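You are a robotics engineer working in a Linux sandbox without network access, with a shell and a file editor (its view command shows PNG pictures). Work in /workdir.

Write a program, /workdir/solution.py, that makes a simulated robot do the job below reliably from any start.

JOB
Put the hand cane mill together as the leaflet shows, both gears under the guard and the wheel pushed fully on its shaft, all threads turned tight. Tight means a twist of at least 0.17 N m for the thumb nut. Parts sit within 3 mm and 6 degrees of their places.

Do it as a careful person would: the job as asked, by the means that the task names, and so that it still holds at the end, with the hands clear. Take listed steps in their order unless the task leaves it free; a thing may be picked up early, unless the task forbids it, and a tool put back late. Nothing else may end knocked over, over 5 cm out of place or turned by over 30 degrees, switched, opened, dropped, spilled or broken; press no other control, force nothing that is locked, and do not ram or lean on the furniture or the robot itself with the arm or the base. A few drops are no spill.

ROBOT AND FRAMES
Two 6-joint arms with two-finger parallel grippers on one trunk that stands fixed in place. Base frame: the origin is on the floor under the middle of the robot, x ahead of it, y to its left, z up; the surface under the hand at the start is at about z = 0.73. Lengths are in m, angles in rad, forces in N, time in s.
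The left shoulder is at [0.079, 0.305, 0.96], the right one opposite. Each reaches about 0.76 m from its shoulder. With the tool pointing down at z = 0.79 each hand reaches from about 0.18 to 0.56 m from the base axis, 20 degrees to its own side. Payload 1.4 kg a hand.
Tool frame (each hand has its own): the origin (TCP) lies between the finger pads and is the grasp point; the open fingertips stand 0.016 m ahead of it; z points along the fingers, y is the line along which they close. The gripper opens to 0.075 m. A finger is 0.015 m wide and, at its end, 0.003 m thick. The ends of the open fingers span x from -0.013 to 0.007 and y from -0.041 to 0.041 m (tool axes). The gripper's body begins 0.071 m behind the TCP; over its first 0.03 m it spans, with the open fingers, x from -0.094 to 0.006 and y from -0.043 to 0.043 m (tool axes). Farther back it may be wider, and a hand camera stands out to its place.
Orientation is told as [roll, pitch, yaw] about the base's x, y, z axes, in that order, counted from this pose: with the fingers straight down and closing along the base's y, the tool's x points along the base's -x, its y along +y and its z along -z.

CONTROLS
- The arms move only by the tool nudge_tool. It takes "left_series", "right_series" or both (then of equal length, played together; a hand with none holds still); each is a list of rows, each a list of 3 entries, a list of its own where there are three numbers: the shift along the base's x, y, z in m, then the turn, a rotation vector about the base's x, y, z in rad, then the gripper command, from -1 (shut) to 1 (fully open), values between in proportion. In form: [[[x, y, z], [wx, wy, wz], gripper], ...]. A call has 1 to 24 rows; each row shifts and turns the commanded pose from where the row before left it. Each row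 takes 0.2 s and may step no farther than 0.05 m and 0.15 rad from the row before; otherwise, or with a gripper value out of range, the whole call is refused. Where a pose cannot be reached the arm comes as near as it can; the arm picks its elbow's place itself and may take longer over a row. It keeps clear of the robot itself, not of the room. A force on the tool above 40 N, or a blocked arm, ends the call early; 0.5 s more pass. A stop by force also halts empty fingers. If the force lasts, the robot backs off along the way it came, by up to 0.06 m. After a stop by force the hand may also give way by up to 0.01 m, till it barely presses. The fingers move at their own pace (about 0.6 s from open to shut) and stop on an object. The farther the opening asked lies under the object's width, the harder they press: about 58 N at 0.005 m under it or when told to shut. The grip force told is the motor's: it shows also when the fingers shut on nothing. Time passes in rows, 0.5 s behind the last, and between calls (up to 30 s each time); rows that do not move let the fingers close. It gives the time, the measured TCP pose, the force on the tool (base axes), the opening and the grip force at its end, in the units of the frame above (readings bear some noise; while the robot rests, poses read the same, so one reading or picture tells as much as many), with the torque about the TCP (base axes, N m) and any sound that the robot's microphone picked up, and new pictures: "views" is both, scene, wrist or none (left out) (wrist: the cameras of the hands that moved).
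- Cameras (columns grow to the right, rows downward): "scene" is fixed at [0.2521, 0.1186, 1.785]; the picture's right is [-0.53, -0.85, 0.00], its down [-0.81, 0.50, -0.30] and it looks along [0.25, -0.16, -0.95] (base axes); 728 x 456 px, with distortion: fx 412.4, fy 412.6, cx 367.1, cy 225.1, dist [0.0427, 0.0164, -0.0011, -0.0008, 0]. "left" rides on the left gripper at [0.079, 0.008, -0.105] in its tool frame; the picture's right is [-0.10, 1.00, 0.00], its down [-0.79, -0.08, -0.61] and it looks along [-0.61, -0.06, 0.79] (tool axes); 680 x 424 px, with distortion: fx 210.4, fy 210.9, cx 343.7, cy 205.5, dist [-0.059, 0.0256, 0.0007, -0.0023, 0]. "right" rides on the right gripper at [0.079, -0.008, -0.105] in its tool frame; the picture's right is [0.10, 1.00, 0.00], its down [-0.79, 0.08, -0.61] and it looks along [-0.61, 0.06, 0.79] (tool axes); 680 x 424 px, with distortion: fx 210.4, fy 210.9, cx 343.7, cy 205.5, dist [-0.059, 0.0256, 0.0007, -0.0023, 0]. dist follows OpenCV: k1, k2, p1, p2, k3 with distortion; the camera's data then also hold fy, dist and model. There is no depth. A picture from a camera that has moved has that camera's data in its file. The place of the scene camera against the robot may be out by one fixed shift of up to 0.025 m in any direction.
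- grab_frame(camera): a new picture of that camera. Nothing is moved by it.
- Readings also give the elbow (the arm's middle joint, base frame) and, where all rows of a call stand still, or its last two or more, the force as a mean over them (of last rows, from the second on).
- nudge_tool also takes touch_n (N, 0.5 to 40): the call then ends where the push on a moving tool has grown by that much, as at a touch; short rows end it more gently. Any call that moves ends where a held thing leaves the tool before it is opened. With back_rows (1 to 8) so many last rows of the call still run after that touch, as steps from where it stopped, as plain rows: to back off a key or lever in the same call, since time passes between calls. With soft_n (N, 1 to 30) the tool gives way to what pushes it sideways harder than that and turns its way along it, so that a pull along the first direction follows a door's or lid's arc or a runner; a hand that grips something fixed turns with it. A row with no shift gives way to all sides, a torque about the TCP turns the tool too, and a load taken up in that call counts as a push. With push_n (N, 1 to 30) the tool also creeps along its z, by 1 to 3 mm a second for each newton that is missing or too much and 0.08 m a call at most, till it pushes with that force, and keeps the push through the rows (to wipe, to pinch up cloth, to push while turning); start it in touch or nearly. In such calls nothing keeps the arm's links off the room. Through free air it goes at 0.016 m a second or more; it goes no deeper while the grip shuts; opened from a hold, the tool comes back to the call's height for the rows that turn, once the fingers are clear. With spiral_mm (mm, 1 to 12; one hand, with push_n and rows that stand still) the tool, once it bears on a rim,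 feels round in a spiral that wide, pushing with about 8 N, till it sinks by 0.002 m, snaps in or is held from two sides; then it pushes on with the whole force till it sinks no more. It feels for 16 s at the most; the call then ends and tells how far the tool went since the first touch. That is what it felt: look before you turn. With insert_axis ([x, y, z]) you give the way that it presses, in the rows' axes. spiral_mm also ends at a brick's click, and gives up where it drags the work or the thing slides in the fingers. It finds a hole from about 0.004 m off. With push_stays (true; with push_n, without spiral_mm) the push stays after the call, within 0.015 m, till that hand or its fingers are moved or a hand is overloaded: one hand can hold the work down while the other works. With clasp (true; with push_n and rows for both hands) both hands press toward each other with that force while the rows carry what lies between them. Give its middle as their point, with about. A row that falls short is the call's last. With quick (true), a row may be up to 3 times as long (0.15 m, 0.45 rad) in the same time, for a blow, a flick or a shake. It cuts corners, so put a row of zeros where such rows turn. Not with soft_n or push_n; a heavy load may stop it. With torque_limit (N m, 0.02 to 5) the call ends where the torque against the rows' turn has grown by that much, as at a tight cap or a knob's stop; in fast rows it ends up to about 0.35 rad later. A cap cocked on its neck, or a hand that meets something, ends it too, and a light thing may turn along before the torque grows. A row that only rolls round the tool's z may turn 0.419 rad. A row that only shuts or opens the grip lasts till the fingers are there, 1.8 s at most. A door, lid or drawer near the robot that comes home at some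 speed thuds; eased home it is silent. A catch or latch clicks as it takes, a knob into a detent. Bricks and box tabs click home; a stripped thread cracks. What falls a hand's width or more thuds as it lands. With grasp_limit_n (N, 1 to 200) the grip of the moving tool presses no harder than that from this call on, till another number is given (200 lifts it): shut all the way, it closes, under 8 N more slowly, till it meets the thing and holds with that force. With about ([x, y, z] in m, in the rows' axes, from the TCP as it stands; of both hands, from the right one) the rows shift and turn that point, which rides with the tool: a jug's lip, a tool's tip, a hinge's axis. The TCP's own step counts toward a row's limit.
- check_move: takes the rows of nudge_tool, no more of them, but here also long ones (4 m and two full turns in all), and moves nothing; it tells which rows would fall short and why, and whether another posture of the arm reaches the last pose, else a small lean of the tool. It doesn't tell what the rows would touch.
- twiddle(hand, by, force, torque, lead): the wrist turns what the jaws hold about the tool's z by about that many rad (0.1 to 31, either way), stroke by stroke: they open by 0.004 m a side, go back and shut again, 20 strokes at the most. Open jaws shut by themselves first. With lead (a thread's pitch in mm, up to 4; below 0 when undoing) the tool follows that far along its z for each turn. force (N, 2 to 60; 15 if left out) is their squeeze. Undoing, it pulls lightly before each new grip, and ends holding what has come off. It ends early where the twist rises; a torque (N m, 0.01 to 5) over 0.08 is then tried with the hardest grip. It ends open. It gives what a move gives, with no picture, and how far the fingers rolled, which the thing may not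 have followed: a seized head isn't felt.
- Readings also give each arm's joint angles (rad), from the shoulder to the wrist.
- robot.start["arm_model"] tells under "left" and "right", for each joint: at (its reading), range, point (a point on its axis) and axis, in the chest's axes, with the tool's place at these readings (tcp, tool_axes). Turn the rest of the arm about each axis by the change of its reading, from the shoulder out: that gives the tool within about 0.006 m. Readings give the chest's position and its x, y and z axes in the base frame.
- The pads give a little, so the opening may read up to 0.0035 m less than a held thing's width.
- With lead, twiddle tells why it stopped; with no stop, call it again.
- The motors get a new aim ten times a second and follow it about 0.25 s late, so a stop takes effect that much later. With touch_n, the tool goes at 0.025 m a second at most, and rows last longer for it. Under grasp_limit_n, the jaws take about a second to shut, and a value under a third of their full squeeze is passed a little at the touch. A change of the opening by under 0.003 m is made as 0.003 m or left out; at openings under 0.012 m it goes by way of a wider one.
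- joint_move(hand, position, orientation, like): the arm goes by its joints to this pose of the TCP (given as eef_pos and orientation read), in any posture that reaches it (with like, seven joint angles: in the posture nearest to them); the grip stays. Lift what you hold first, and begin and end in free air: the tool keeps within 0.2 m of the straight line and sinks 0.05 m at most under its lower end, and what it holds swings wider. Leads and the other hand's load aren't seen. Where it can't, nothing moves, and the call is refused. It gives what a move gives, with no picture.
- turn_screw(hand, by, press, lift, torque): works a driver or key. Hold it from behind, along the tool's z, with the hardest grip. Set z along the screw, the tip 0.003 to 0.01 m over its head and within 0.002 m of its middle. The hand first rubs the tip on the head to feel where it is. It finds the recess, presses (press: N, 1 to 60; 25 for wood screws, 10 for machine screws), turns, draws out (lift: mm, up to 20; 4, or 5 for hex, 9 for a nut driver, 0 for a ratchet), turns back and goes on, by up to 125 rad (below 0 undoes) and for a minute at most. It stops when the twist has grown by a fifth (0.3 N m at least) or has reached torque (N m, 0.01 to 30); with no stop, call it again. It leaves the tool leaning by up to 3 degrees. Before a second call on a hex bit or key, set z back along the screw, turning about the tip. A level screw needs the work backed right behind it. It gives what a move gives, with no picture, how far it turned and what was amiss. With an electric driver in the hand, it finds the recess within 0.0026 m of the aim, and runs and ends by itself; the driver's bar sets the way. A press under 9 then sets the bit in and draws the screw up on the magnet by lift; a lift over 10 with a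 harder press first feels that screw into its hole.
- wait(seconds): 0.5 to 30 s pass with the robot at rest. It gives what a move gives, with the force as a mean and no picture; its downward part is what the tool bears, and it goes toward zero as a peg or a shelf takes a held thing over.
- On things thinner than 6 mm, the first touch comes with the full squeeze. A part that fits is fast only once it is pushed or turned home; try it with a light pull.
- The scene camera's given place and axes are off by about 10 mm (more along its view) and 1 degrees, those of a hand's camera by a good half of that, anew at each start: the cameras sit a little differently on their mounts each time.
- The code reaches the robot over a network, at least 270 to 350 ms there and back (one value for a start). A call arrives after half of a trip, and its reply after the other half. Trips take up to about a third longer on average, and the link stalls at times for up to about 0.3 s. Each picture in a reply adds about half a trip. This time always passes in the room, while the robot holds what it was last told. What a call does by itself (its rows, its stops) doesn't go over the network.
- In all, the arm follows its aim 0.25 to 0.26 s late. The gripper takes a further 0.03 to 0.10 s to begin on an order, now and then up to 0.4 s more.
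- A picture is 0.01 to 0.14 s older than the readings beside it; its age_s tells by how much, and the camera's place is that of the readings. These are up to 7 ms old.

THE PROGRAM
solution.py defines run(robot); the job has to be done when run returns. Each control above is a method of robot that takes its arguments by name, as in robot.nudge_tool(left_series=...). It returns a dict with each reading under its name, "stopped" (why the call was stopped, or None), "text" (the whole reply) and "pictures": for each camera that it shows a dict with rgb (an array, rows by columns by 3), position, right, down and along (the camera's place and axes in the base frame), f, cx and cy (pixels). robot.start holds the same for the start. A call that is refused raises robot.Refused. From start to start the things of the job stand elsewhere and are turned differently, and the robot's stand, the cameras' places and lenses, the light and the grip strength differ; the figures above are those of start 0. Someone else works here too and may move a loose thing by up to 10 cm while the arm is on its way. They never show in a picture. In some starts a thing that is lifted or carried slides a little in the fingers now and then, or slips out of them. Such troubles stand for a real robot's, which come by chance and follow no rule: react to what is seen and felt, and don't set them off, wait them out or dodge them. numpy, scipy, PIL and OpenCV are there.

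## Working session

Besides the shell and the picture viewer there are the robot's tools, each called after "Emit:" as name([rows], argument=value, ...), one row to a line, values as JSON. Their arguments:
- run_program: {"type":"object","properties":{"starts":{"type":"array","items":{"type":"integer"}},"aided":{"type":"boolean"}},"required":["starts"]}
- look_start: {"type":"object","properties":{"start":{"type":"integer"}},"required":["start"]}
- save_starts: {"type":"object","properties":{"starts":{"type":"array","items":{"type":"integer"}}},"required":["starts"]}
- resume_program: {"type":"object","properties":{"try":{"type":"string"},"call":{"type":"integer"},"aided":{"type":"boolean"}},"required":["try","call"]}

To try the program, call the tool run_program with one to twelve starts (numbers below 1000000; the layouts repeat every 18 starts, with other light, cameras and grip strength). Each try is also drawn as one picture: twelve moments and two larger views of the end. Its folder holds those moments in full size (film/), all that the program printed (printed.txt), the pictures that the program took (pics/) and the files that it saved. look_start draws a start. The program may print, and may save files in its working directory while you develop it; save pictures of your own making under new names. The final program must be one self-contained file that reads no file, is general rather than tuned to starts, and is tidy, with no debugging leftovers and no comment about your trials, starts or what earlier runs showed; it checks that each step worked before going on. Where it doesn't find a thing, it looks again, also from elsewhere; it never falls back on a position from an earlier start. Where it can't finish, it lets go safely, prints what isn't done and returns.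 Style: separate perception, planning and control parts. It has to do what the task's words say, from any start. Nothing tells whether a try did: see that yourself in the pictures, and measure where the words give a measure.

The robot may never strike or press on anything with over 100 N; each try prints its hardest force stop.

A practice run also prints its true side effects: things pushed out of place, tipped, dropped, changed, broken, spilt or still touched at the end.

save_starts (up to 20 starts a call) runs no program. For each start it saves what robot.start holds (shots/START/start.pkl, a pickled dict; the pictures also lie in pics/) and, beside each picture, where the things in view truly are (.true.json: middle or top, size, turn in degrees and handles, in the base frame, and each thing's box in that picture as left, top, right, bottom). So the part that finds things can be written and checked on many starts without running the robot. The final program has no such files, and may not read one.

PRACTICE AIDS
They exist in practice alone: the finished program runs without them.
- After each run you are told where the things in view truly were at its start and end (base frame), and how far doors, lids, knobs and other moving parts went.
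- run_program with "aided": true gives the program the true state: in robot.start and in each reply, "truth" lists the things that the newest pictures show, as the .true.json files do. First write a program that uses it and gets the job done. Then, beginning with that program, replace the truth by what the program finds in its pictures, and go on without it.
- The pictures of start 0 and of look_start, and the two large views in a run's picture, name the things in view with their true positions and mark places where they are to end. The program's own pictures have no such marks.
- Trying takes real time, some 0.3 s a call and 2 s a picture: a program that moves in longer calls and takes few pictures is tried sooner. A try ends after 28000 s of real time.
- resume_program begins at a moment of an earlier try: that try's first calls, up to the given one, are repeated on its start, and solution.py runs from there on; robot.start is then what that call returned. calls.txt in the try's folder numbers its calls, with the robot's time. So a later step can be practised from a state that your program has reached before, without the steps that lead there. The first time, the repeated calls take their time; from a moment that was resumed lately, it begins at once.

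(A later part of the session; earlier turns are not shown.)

```bash
cd /workdir && cat src/d_chain.py src/e_estimate.py; cat dev/wrap.py dev/full.py dev/rev.py
```

```text
# ======================================================================================
# Kinematics
# ======================================================================================
class Chain:
    """One arm: a turning base, three pitch joints, and a wrist that swings sideways and rolls."""
    JOINTS = [0, 1, 3, 4, 5, 6]
    LEAST_REACH = 0.08

    def __init__(self, model, chest):
        self.mirrored = model['axis'][0][2] > 0
        at, points = self.posture(model['at']), np.array(model['point'])[self.JOINTS]
        self.limits = np.sort([self.posture(limits) for limits in np.transpose(model['range'])], axis=0)
        self.base = self.mount = chest @ pose(np.r_[points[0, :2], points[1, 2]])
        self.shoulder = norm(points[1, :2] - points[0, :2])
        self.upper, self.fore = norm(points[2] - points[1]), norm(points[3] - points[2])
        outward = turns(Z, -at[0]) @ X
        forearm = points[3] - points[2]
        self.kink = at[1] + at[2] - np.arctan2(forearm @ outward, forearm[2])
        pitch = at[1:4].sum()
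        down = outward * np.sin(pitch) + Z * np.cos(pitch)
        self.drop = (points[4] - points[3]) @ down
        self.tcp = np.array(model['tool_axes']) @ (model['tcp'] - points[3] - self.drop * down)
        self.limits[0, 2] = self.kink + 10 * DEG
        self.gauge = self.solve(pose(self.mount[:3, 3] + (0.41, 0, -0.12), TOOL_DOWN))
        self.adjust(np.zeros(6))

    def adjust(self, offsets):
        """Allows for joints that are off their readings. The readings give the tool's place rightly in the gauge posture."""
        self.low, self.high = self.limits + offsets
        self.shift = (self.tool(self.gauge) - self.tool(self.gauge + offsets))[:3, 3]
        self.base = shifted(self.mount, self.shift)

    def posture(self, readings):
        """The joint angles, counted alike for both arms."""
        q = np.array(readings)[self.JOINTS]
        return q * [-1, 1, 1, 1, -1, -1] + [0, 0, 0, 0, np.pi, 0] if self.mirrored else q

    def links(self, q):
        """Poses of the upper arm, the forearm, the wrist and the tool; q may be an array of postures."""
        q = np.moveaxis(q, -1, 0)
        T = self.base @ pose(R=turns(Z, -q[0])) @ pose(X * self.shoulder, turns(Y, q[1]))
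        fore = T @ pose(Z * self.upper, turns(Y, q[2] - self.kink))
        wrist = fore @ pose(Z * self.fore, turns(Y, q[3] + self.kink))
        tool = wrist @ pose(Z * self.drop, turns(X, np.pi / 2 - q[4]) @ turns(Z, -q[5])) @ pose(self.tcp)
        return T, fore, wrist, tool

    def tool(self, q):
        return self.links(q)[3]

    def solve(self, T):
        """The joint angles for tool poses; NaN where the arm is too short."""
        T = inv(self.base) @ T
        wrist = T[..., :3, 3] - T[..., :3, :3] @ self.tcp
        azimuth = np.arctan2(wrist[..., 1], wrist[..., 0])
        R = turns(Z, -azimuth) @ T[..., :3, :3]
        pitch = np.arctan2(R[..., 0, 2], R[..., 2, 2]) % (2 * np.pi)
        out = norm(wrist[..., :2]) - self.shoulder - self.drop * np.sin(pitch)
        up = wrist[..., 2] - self.drop * np.cos(pitch)
        cosine = (out ** 2 + up ** 2 - self.upper ** 2 - self.fore ** 2) / (2 * self.upper * self.fore)
        bend = np.arccos(np.where(abs(cosine) <= 1, cosine, np.nan))
        lift = np.arctan2(out, up) - np.arctan2(self.fore * np.sin(bend), self.upper + self.fore * np.cos(bend))
        return np.stack([-azimuth, lift, bend + self.kink, pitch - lift - bend - self.kink,
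                         np.pi / 2 + np.arcsin(np.clip(R[..., 1, 2], -1, 1)),
                         np.arctan2(-R[..., 1, 0], R[..., 1, 1])], axis=-1)

    def room(self, q):
        """How far each joint is from its nearer limit."""
        return np.nan_to_num(np.minimum(q - self.low, self.high - q), nan=-1)

    def reach(self, q):
        """How far out from the base's axis the wrist is."""
        pitches = np.cumsum(q[..., 1:4], axis=-1) - (0, self.kink, 0)
        return self.shoulder + np.sin(pitches) @ (self.upper, self.fore, self.drop)

    def strain(self, q):
        """A cost that grows toward the joints' limits, the stretched elbow and the singular postures."""
        room = self.room(q) - np.array([0, 0, 10, 0, 8, 0]) * DEG
        usable = (room.min(-1) > 4 * DEG) & (self.reach(q) > self.LEAST_REACH)
        return np.where(usable, (ramp(room, 26 * DEG, 4 * DEG) ** 2).sum(-1), np.inf)

    def jacobian(self, q):
        """The tool's step, in its own axes, for a turn of each joint."""
        T = self.tool(q + np.vstack([np.zeros(6), 1e-5 * np.eye(6)]))
        return np.array([step_between(T[0], t) for t in T[1:]]).T / 1e-5

    def gravity(self, q, load):
        """The torque of the arm's own weight, and of a load at the tool, about each joint."""
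        upper, fore, wrist, tool = self.links(q + np.vstack([np.zeros(6), 1e-5 * np.eye(6)]))
        masses = [(1.5, upper, Z * self.upper / 2), (1.0, fore, Z * self.fore / 2), (0.45, wrist, (-0.04, 0, 0.074)),
                  (0.4, tool, -self.tcp), (0.6, tool, (-0.035, 0, -0.09)), (load, tool, (0, 0, 0))]
        energy = sum(9.81 * mass * (T[:, 2, :3] @ np.asarray(at, float) + T[:, 2, 3]) for mass, T, at in masses)
        return (energy[0] - energy[1:]) / 1e-5


# ======================================================================================
# Perception: one joint estimate of the arms' errors, the cameras' places and the things' poses
# ======================================================================================
class Estimate:
    """An extended Kalman filter whose state is the errors of a tree of nodes."""

    def __init__(self):
        self.nodes, self.covariance = [], np.zeros((0, 0))

    def add(self, node, covariance):
        size = len(self.covariance)
        self.covariance = np.pad(self.covariance, (0, len(covariance)))
        self.covariance[size:, size:] = covariance
        self.nodes.append(node)
        return slice(size, size + len(covariance))

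    def relation(self, a, b):
        """The pose of node b in node a (None is the base), and the gradient of its step by the state."""
        if a is None:
            return b.pose, b.gradient()
        T = inv(a.pose) @ b.pose
        return T, b.gradient() - carried(T) @ a.gradient()

    def doubt(self, a, b):
        H = self.relation(a, b)[1]
        return H @ self.covariance @ H.T

    def correct(self, a, b, information, pull, floor):
        """Takes in normal equations on the step of b in a, trusting them no further than the covariance floor."""
        H = self.relation(a, b)[1]
        cross = self.covariance @ H.T
        gain = cross @ np.linalg.inv(np.eye(6) + information @ (H @ cross + floor))
        change = gain @ pull
        self.covariance -= gain @ information @ cross.T
        self.covariance = (self.covariance + self.covariance.T) / 2
        for node in self.nodes:
            node.absorb(change[node.rows])

    def fade(self, rows, keep, covariance):
        """Keeps a share of what is known of some rows, and adds fresh doubt."""
        self.covariance[rows] *= np.reshape(keep, (-1, 1))
        self.covariance[:, rows] *= keep
        self.covariance[rows, rows] += covariance


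class Node:
    """Something that is fixed at an uncertain pose in its parent."""

    def __init__(self, estimate, parent, local, covariance):
        self.estimate, self.parent, self.local = estimate, parent, local
        self.rows = estimate.add(self, covariance)

    @property
    def pose(self):
        return self.local if self.parent is None else self.parent.pose @ self.local

    def gradient(self):
        size = len(self.estimate.covariance)
        J = np.zeros((6, size)) if self.parent is None else carried(self.local) @ self.parent.gradient()
        J[:, self.rows] += np.eye(6)
        return J

    def absorb(self, step):
        self.local = stepped(self.local, step)

    def loosen(self, covariance):
        self.estimate.fade(self.rows, 1.0, covariance)

    def reset(self, parent, local, covariance):
        self.parent, self.local = parent, local
        self.estimate.fade(self.rows, 0.0, covariance)

    def move_to(self, parent):
        """Hands the node to another parent without moving it."""
        self.local, H = self.estimate.relation(parent, self)
        self.parent, P = parent, self.estimate.covariance
        P[self.rows] = H @ P
        P[:, self.rows] = P @ H.T


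class Tool:
    """A hand's true pose. Each joint is off its reading by an offset, its give, its lash and a passing wobble."""
    DEVIATIONS = np.array([[0.5, 0.45, 0.55, 2.4, 2.4, 2.4], [0.05, 0.04, 0.06, 0.35, 0.35, 0.35],
                           [0.1, 0.2, 0.2, 0.3, 0.3, 0.3], [0.09, 0.07, 0.09, 0.2, 0.2, 0.25]]) * DEG

    def __init__(self, estimate, chain):
        self.estimate, self.chain = estimate, chain
        self.errors = np.zeros((4, 6))
        self.rows = estimate.add(self, np.diag(self.DEVIATIONS.ravel() ** 2))
        self.q, self.load, self.opening = None, 0.0, FULL_OPENING
        outward = turns(Z, np.sign(chain.base[1, 3]) * 32 * DEG)
        self.home = chain.solve(pose(chain.base[:3, 3] * (1, 1, 0) + outward @ (0.25, 0, 0.97), outward @ TOOL_DOWN))

    def follow(self, q, opening):
        """Takes in the joints' readings after a move."""
        if self.q is not None:
            keep = np.exp(-norm(q - self.q) / 0.7)
            self.errors[3] *= keep
            wobble = slice(self.rows.stop - 6, self.rows.stop)
            self.estimate.fade(wobble, keep, np.diag(self.DEVIATIONS[3] ** 2 * (1 - keep ** 2)))
        self.q, self.opening, self.factors = q, opening, self._factors(q)
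        self.absorb(np.zeros(24))

    def _factors(self, q):
        torque = self.chain.gravity(q, self.load)
        return np.array([np.ones(6), torque, np.tanh(torque / 0.05), np.ones(6)])

    def absorb(self, change):
        self.errors = self.errors + change.reshape(4, 6)
        self.chain.adjust(self.errors[0])
        self.posture = self.q + (self.errors * self.factors).sum(0)
        self.pose = self.chain.tool(self.posture)

    def gradient(self):
        J, gauge = np.zeros((6, len(self.estimate.covariance))), self.chain.gauge + self.errors[0]
        J[:, self.rows] = np.tile(self.chain.jacobian(self.posture), 4) * self.factors.ravel()
        J[:3, self.rows][:, :6] -= self.pose[:3, :3].T @ self.chain.tool(gauge)[:3, :3] @ self.chain.jacobian(gauge)[:3]
        return J

    def reading_for(self, posture):
        """What the joints read when the arm truly is in this posture."""
        errors = self.errors * self._factors(posture)
        return posture - errors[:3].sum(0) - errors[3] * np.exp(-norm(posture - self.posture) / 0.7)

    def solids(self, posture=None, opening=None):
        links = self.chain.links(self.posture if posture is None else posture)
        return hand_solids(links[3], opening or self.opening) + [(CAMERA_STALK, links[3])] + list(zip(ARM_LINKS, links))


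class Body(Node):
    """A thing of the job. It is lost while its pose is unknown, and unsure when one picture says that it has slid."""

    def __init__(self, estimate, kind):
        super().__init__(estimate, None, SAME, np.zeros((6, 6)))
        self.kind, self.lost, self.unsure, self.seat = kind, True, False, None

    @property
    def held(self):
        return isinstance(self.parent, Tool)
import pickle,time,os,sys,traceback
np.set_printoptions(precision=1,suppress=True,linewidth=200)
U6=np.r_[[1e3]*3,[1/DEG]*3]
class Log:
    rows=[];text=None;calls=0;truth=None;worker=None;t0=time.time();depth=0
def say(*a): print(Log.calls,' '*Log.depth,*a,file=Log.text,flush=True)
class Spy:
    def __init__(s,robot,start=None): s.r=robot;s.start=start or robot.start;s.Refused=robot.Refused
    def __getattr__(s,n):
        def f(**k):
            Log.calls+=1;r=getattr(s.r,n)(**k)
            if r.get('truth'): Log.truth=r['truth'];Log.carry=bool(Log.worker) and Log.worker.arms[0].tool.load>1;moved(r['truth'])
            if n!='grab_frame':
                Log.rows.append(dict(call=Log.calls,kind=n,args=k,reply={a:b for a,b in r.items() if a!='pictures' and (a!='text' or r['stopped'] or n!='nudge_tool')}))
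                snd=[l for l in r['text'].split('\n') if 'sound' in l.lower() or 'heard' in l.lower()]
                snd+=[l for l in r['text'].split('\n') if 'out of reach' in l]
                if r['stopped'] or snd or n!='nudge_tool': say('!!',n,r['stopped'],snd,r.get('fingers rolled',''))
            else: Log.pic=r['pictures']
            return r
        return f
def state(w):
    W=w.world;N=W.estimate.nodes;ix=lambda n:None if n is None else N.index(n)
    plain=lambda o,skip:{k:v for k,v in vars(o).items() if k not in skip}
    return dict(P=W.estimate.covariance.copy(),fl=dict(W.finger_looks),
      nodes=[dict(plain(n,('estimate','chain','parent','kind','seat','rows')),**({} if isinstance(n,Tool) else dict(parent=ix(n.parent))),**(dict(seat=None if n.seat is None else [s is n.seat for s in LEAFLET].index(True)) if isinstance(n,Body) else {})) for n in N],
      arms=[dict(aim=a.aim,goal=a.goal,trim=a.trim,grip=a.grip,held_width=a.held_width,dropped=a.dropped) for a in w.arms])
def restore(w,s):
    W=w.world;N=W.estimate.nodes;W.finger_looks=dict(s['fl'])
    if 'P' in s: W.estimate.covariance=s['P'].copy()
    for n,d in zip(N,s['nodes']):
        d=dict(d)
        if 'parent' in d: d['parent']=None if d['parent'] is None else N[d['parent']]
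        if d.get('seat') is not None: d['seat']=LEAFLET[d['seat']]
        vars(n).update(d)
        if isinstance(n,Tool) and not s.get('old'): n.chain.adjust(n.errors[0])
    for a,d in zip(w.arms,s['arms']): vars(a).update(d)
def truth_rel(w):
    T=Log.truth or [];f=[t for t in T if t['name']=='cane mill frame']
    if not f: return ''
    f=f[0];TF=flat_pose(*f['centre'][:2],TABLE,f['yaw']*DEG)
    return ' '.join(f"{t['name'].split()[-2][:3]}{(apply(inv(TF),t['centre'])*1e3).round().astype(int)}t{t['tilt']}" for t in T if t is not f and norm(apply(inv(TF),t['centre'])[:2])<.125)+f" F{f['centre'][:2]}{f['yaw']}"
def checkpoint(w,tag):
    say('TRUTH',truth_rel(w))
    pickle.dump(dict(state=state(w),calls=Log.calls,start=Log.start),open(f'ck_{tag}.pkl','wb'));say('CHECKPOINT',tag,'call',Log.calls,'t',int(time.time()-Log.t0),'cpu',int(time.process_time()))
def nm(a):
    if isinstance(a,Body): return a.kind.name.replace(' ','_')+str(Log.worker.world.bodies.index(a))
    if isinstance(a,Arm): return a.side
    if isinstance(a,Leg): return f'{a.arm.side} w{a.width*1e3:.0f} g{a.grasp[:3,3]*1e3} z{(a.grasp[:3,2]*100).round().astype(int)} '+('slanted' if a.slanted else 'seat' if a.goal.rest is not None else f'to {a.goal.way[-1][:3,3]*1e3}')
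    if isinstance(a,Seat): return a.kind.name
    if isinstance(a,Fit): return f'fit {a.score:.2f}/{a.count}'
    if isinstance(a,np.ndarray): return str(a*1e3) if a.size<7 else ''
    return f'{a:.4g}' if isinstance(a,float) else str(a) if isinstance(a,(str,int)) else ''
def trace(cls,name,after=None,quiet=False):
    f=getattr(cls,name)
    def g(self,*a,**k):
        if not quiet: say(name,*[nm(x) for x in a])
        Log.depth+=1
        try: r=f(self,*a,**k)
        except Trouble as e: say('TROUBLE',name,e);raise
        finally: Log.depth-=1
        if after: after(self,r,*a,**k)
        return r
    setattr(cls,name,g)
def after_look(w,fits,name,shifts=None,data=None):
    s=state(w);del s['P']
    Log.rows.append(dict(call=Log.calls if data is None else 0,kind='look',name=name,state=s,truth=Log.truth,meta={k:v for k,v in (data or Log.pic[name]).items() if k!='rgb'}))
    B=w.world.bodies
    say('look',name,' '.join(f"{'*' if shifts and b in shifts else ''}{b.kind.name[:3]}{B.index(b)}:{f.score*100:.0f}/{f.count}{'L' if b.lost else ''}{'U' if b.held and b.unsure else ''}" for b,f in fits.items() if f.count>=20 or shifts and b in shifts))
_play=play
def play(aims,**k):
    try: _play(aims,**k)
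    finally:
        r=next(iter(aims)).reply
        for a,rows in aims.items(): say(' >',a.side[0],len(rows),'p',a.tool.pose[:3,3]*1e3,'lag',a.lag()*1e3,rotvec(a.chain.tool(a.goal)[:3,:3]@a.chain.tool(a.tool.q)[:3,:3].T)/DEG,'F',np.array(r[a.side+'_ft_force']),'w %.1f'%(a.tool.opening*1e3))
if not getattr(Worker,'traced',0):
    Worker.traced=1
    trace(Looker,'look',after_look,True)
    trace(World,'search',lambda w,r,b,*a:say(' ->',*[nm(f)+str(apply(f.pose,b.kind.shape.middle)*1e3) for f in r[:3]]))
    trace(World,'adopt')
    _tri=World.triangulate
    def tri(w,b,shots):
        L=b.local;_tri(w,b,shots);say('triangulate',step_between(L,b.local)*U6)
    World.triangulate=tri
    trace(Router,'first_leg',lambda s,r:say('route',''.join('LR'[h[0]] for h in s.hops),'%.1f'%s.cost),True)
    trace(Job,'examine',lambda s,r,*a:say('OFF',r.shift*1e3,'%.1f'%(r.turn/DEG)))
    for cls in (Looker,Worker,Job):
        for n,f in list(vars(cls).items()):
            if callable(f) and n not in('look','use','goals','spots','choose','watch','__init__','spot','examine','_hunches','find_strays','undone') and not isinstance(f,staticmethod): trace(cls,n,lambda s,r,*a,**k:r is not None and not isinstance(r,(tuple,dict,list,np.ndarray)) and not callable(r) and say(' =',nm(r) or r))
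def moved(T):
    """Logs things that jump while no hand holds them."""
    W=Log.worker.world if Log.worker else None
    held=[middle_of(b) for b in W.parts if b.held] if W else []
    for t in T:
        c=np.array(t['centre']);old=Log.seen.setdefault(t['name'],[])
        d=[norm(c-o) for o in old];many={'half bearing':4,'double bearing':2,'thumb nut':2}.get(t['name'],1)
        if not d or (min(d)>.004 and len(old)<many): old.append(c);continue
        k=int(np.argmin(d))
        if d[k]>.004 and not any(norm(c-h)<.04 for h in held) and not Log.carry: say('MOVED',t['name'],old[k]*1e3,c*1e3,'tilt',t['tilt'])
        if many==1 or d[k]<=.004: old[k]=c
        else: old.append(c)
Log.seen={};Log.carry=False
def begin(robot,cls,resume=None):
    Log.text=open('log.txt','w');Log.truth=robot.start.get('truth')
    ck=resume and pickle.load(open(resume,'rb'))
    Log.start=ck['start'] if ck else robot.start
    w=Log.worker=cls(Spy(robot,Log.start))
    if ck: restore(w,ck['state']);Log.calls=ck['calls']
    return w
def end():
    pickle.dump(dict(rows=Log.rows,start={k:v for k,v in Log.start.items()}),open('log.pkl','wb'));say('END t',int(time.time()-Log.t0),'cpu',int(time.process_time()))
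RESUME=None
def run(robot):
    w=begin(robot,Job,RESUME)
    try:
        if not RESUME: w.survey();checkpoint(w,'survey');w.place_frame()
        for k,seat in enumerate(LEAFLET):
            if not any(b.seat is seat for b in w.world.parts): checkpoint(w,k);w.install(seat)
        w.review()
    except Exception as e: say(traceback.format_exc());print('failed',repr(e));checkpoint(w,'fail')
    try: w.stand_down();w.look('scene');checkpoint(w,'end')
    except Exception as e: say(traceback.format_exc());print('failed',repr(e))
    finally: print('undone',w.undone());end()
"""Review helpers: rebuild the worker's state at a logged look."""
exec(open('/workdir/dev/load.py').read())
_w=open('/workdir/dev/wrap.py').read()
exec(_w[_w.index('def state(w)'):_w.index('def checkpoint')])
from PIL import Image
class Fake:
    def __init__(s,start): s.start=start
class Rev:
    def __init__(s,run):
        s.dir=sorted(glob.glob(f'/workdir/runs/{run}*'))[0];s.L=pickle.load(open(s.dir+'/log.pkl','rb'));s.w=Job(Fake(s.L['start']));s.W=s.w.world
        s.looks=[r for r in s.L['rows'] if r['kind']=='look'];s.moves=[r for r in s.L['rows'] if r['kind']!='look']
        s.files={}
        if run[:3]<'020':
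            for r in s.looks: r['state']['old']=1
        for f in glob.glob(s.dir+'/pics/*.json'):
            if 'true' not in f: s.files[tuple(np.round(json.load(open(f))['position'],4))+(round(json.load(open(f)).get('age_s',0),3),)]=f[:-4]+'png'
    def at(s,call,name=None):
        r=s.row=[r for r in s.looks if r['call']<=call and name in (None,r['name'])][-1];restore(s.w,r['state']);m=r['meta']
        f=s.files[tuple(np.round(m['position'],4))+(round(m.get('age_s',0),3),)];s.file=f
        s.pic=Picture(dict(m,rgb=np.array(Image.open(f).convert('RGB'))));s.name=r['name']
        return s.W.view(r['name'],s.pic)
    def show(s,call,body=None,size=(170,120),z=4,only=True,raw=False):
        v=s.at(call)
        if body is None: return draw(v,1.5)
        b=s.W.bodies[body] if isinstance(body,int) else body
        u=v.picture.project(apply(inv(v.camera)@b.pose,b.kind.shape.middle) if isinstance(b,Body) else apply(inv(v.camera),b));u=np.array([679,423])-u if v.picture.width==680 else u
        x0=int(np.clip(u[0]-size[0]/2,0,v.picture.width-size[0]));y0=int(np.clip(u[1]-size[1]/2,0,v.picture.height-size[1]))
        return draw(v._replace(solids=[]) if raw else v,z,(x0,y0,x0+size[0],y0+size[1]))
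    def rel(s,call):
        """Parts near the frame: estimate and truth of the middle in the frame's axes."""
        s.at(call);T=s.row['truth'];F=s.W.frame;f=[t for t in T if t['name']=='cane mill frame'][0];TF=flat_pose(*f['centre'][:2],TABLE,f['yaw']*DEG)
        for i,b in enumerate(s.W.bodies[3:],3):
            e=apply(inv(F.pose)@b.pose,b.kind.shape.middle)
            c=[t for t in T if KINDS.get(t['name']) is b.kind]
            if c and norm(e[:2])<.15:
                t=min(c,key=lambda t:norm(t['centre']-apply(b.pose,b.kind.shape.middle)));L=inv(F.pose)@b.pose
                print(s.row['call'],b.kind.name,i,'est',e*1e3,'z',L[:3,2],'yaw %.1f'%(heading(L)/DEG),'| true',apply(inv(TF),t['centre'])*1e3,'yaw',t['yaw']-f['yaw'],'tilt',t['tilt'])
```

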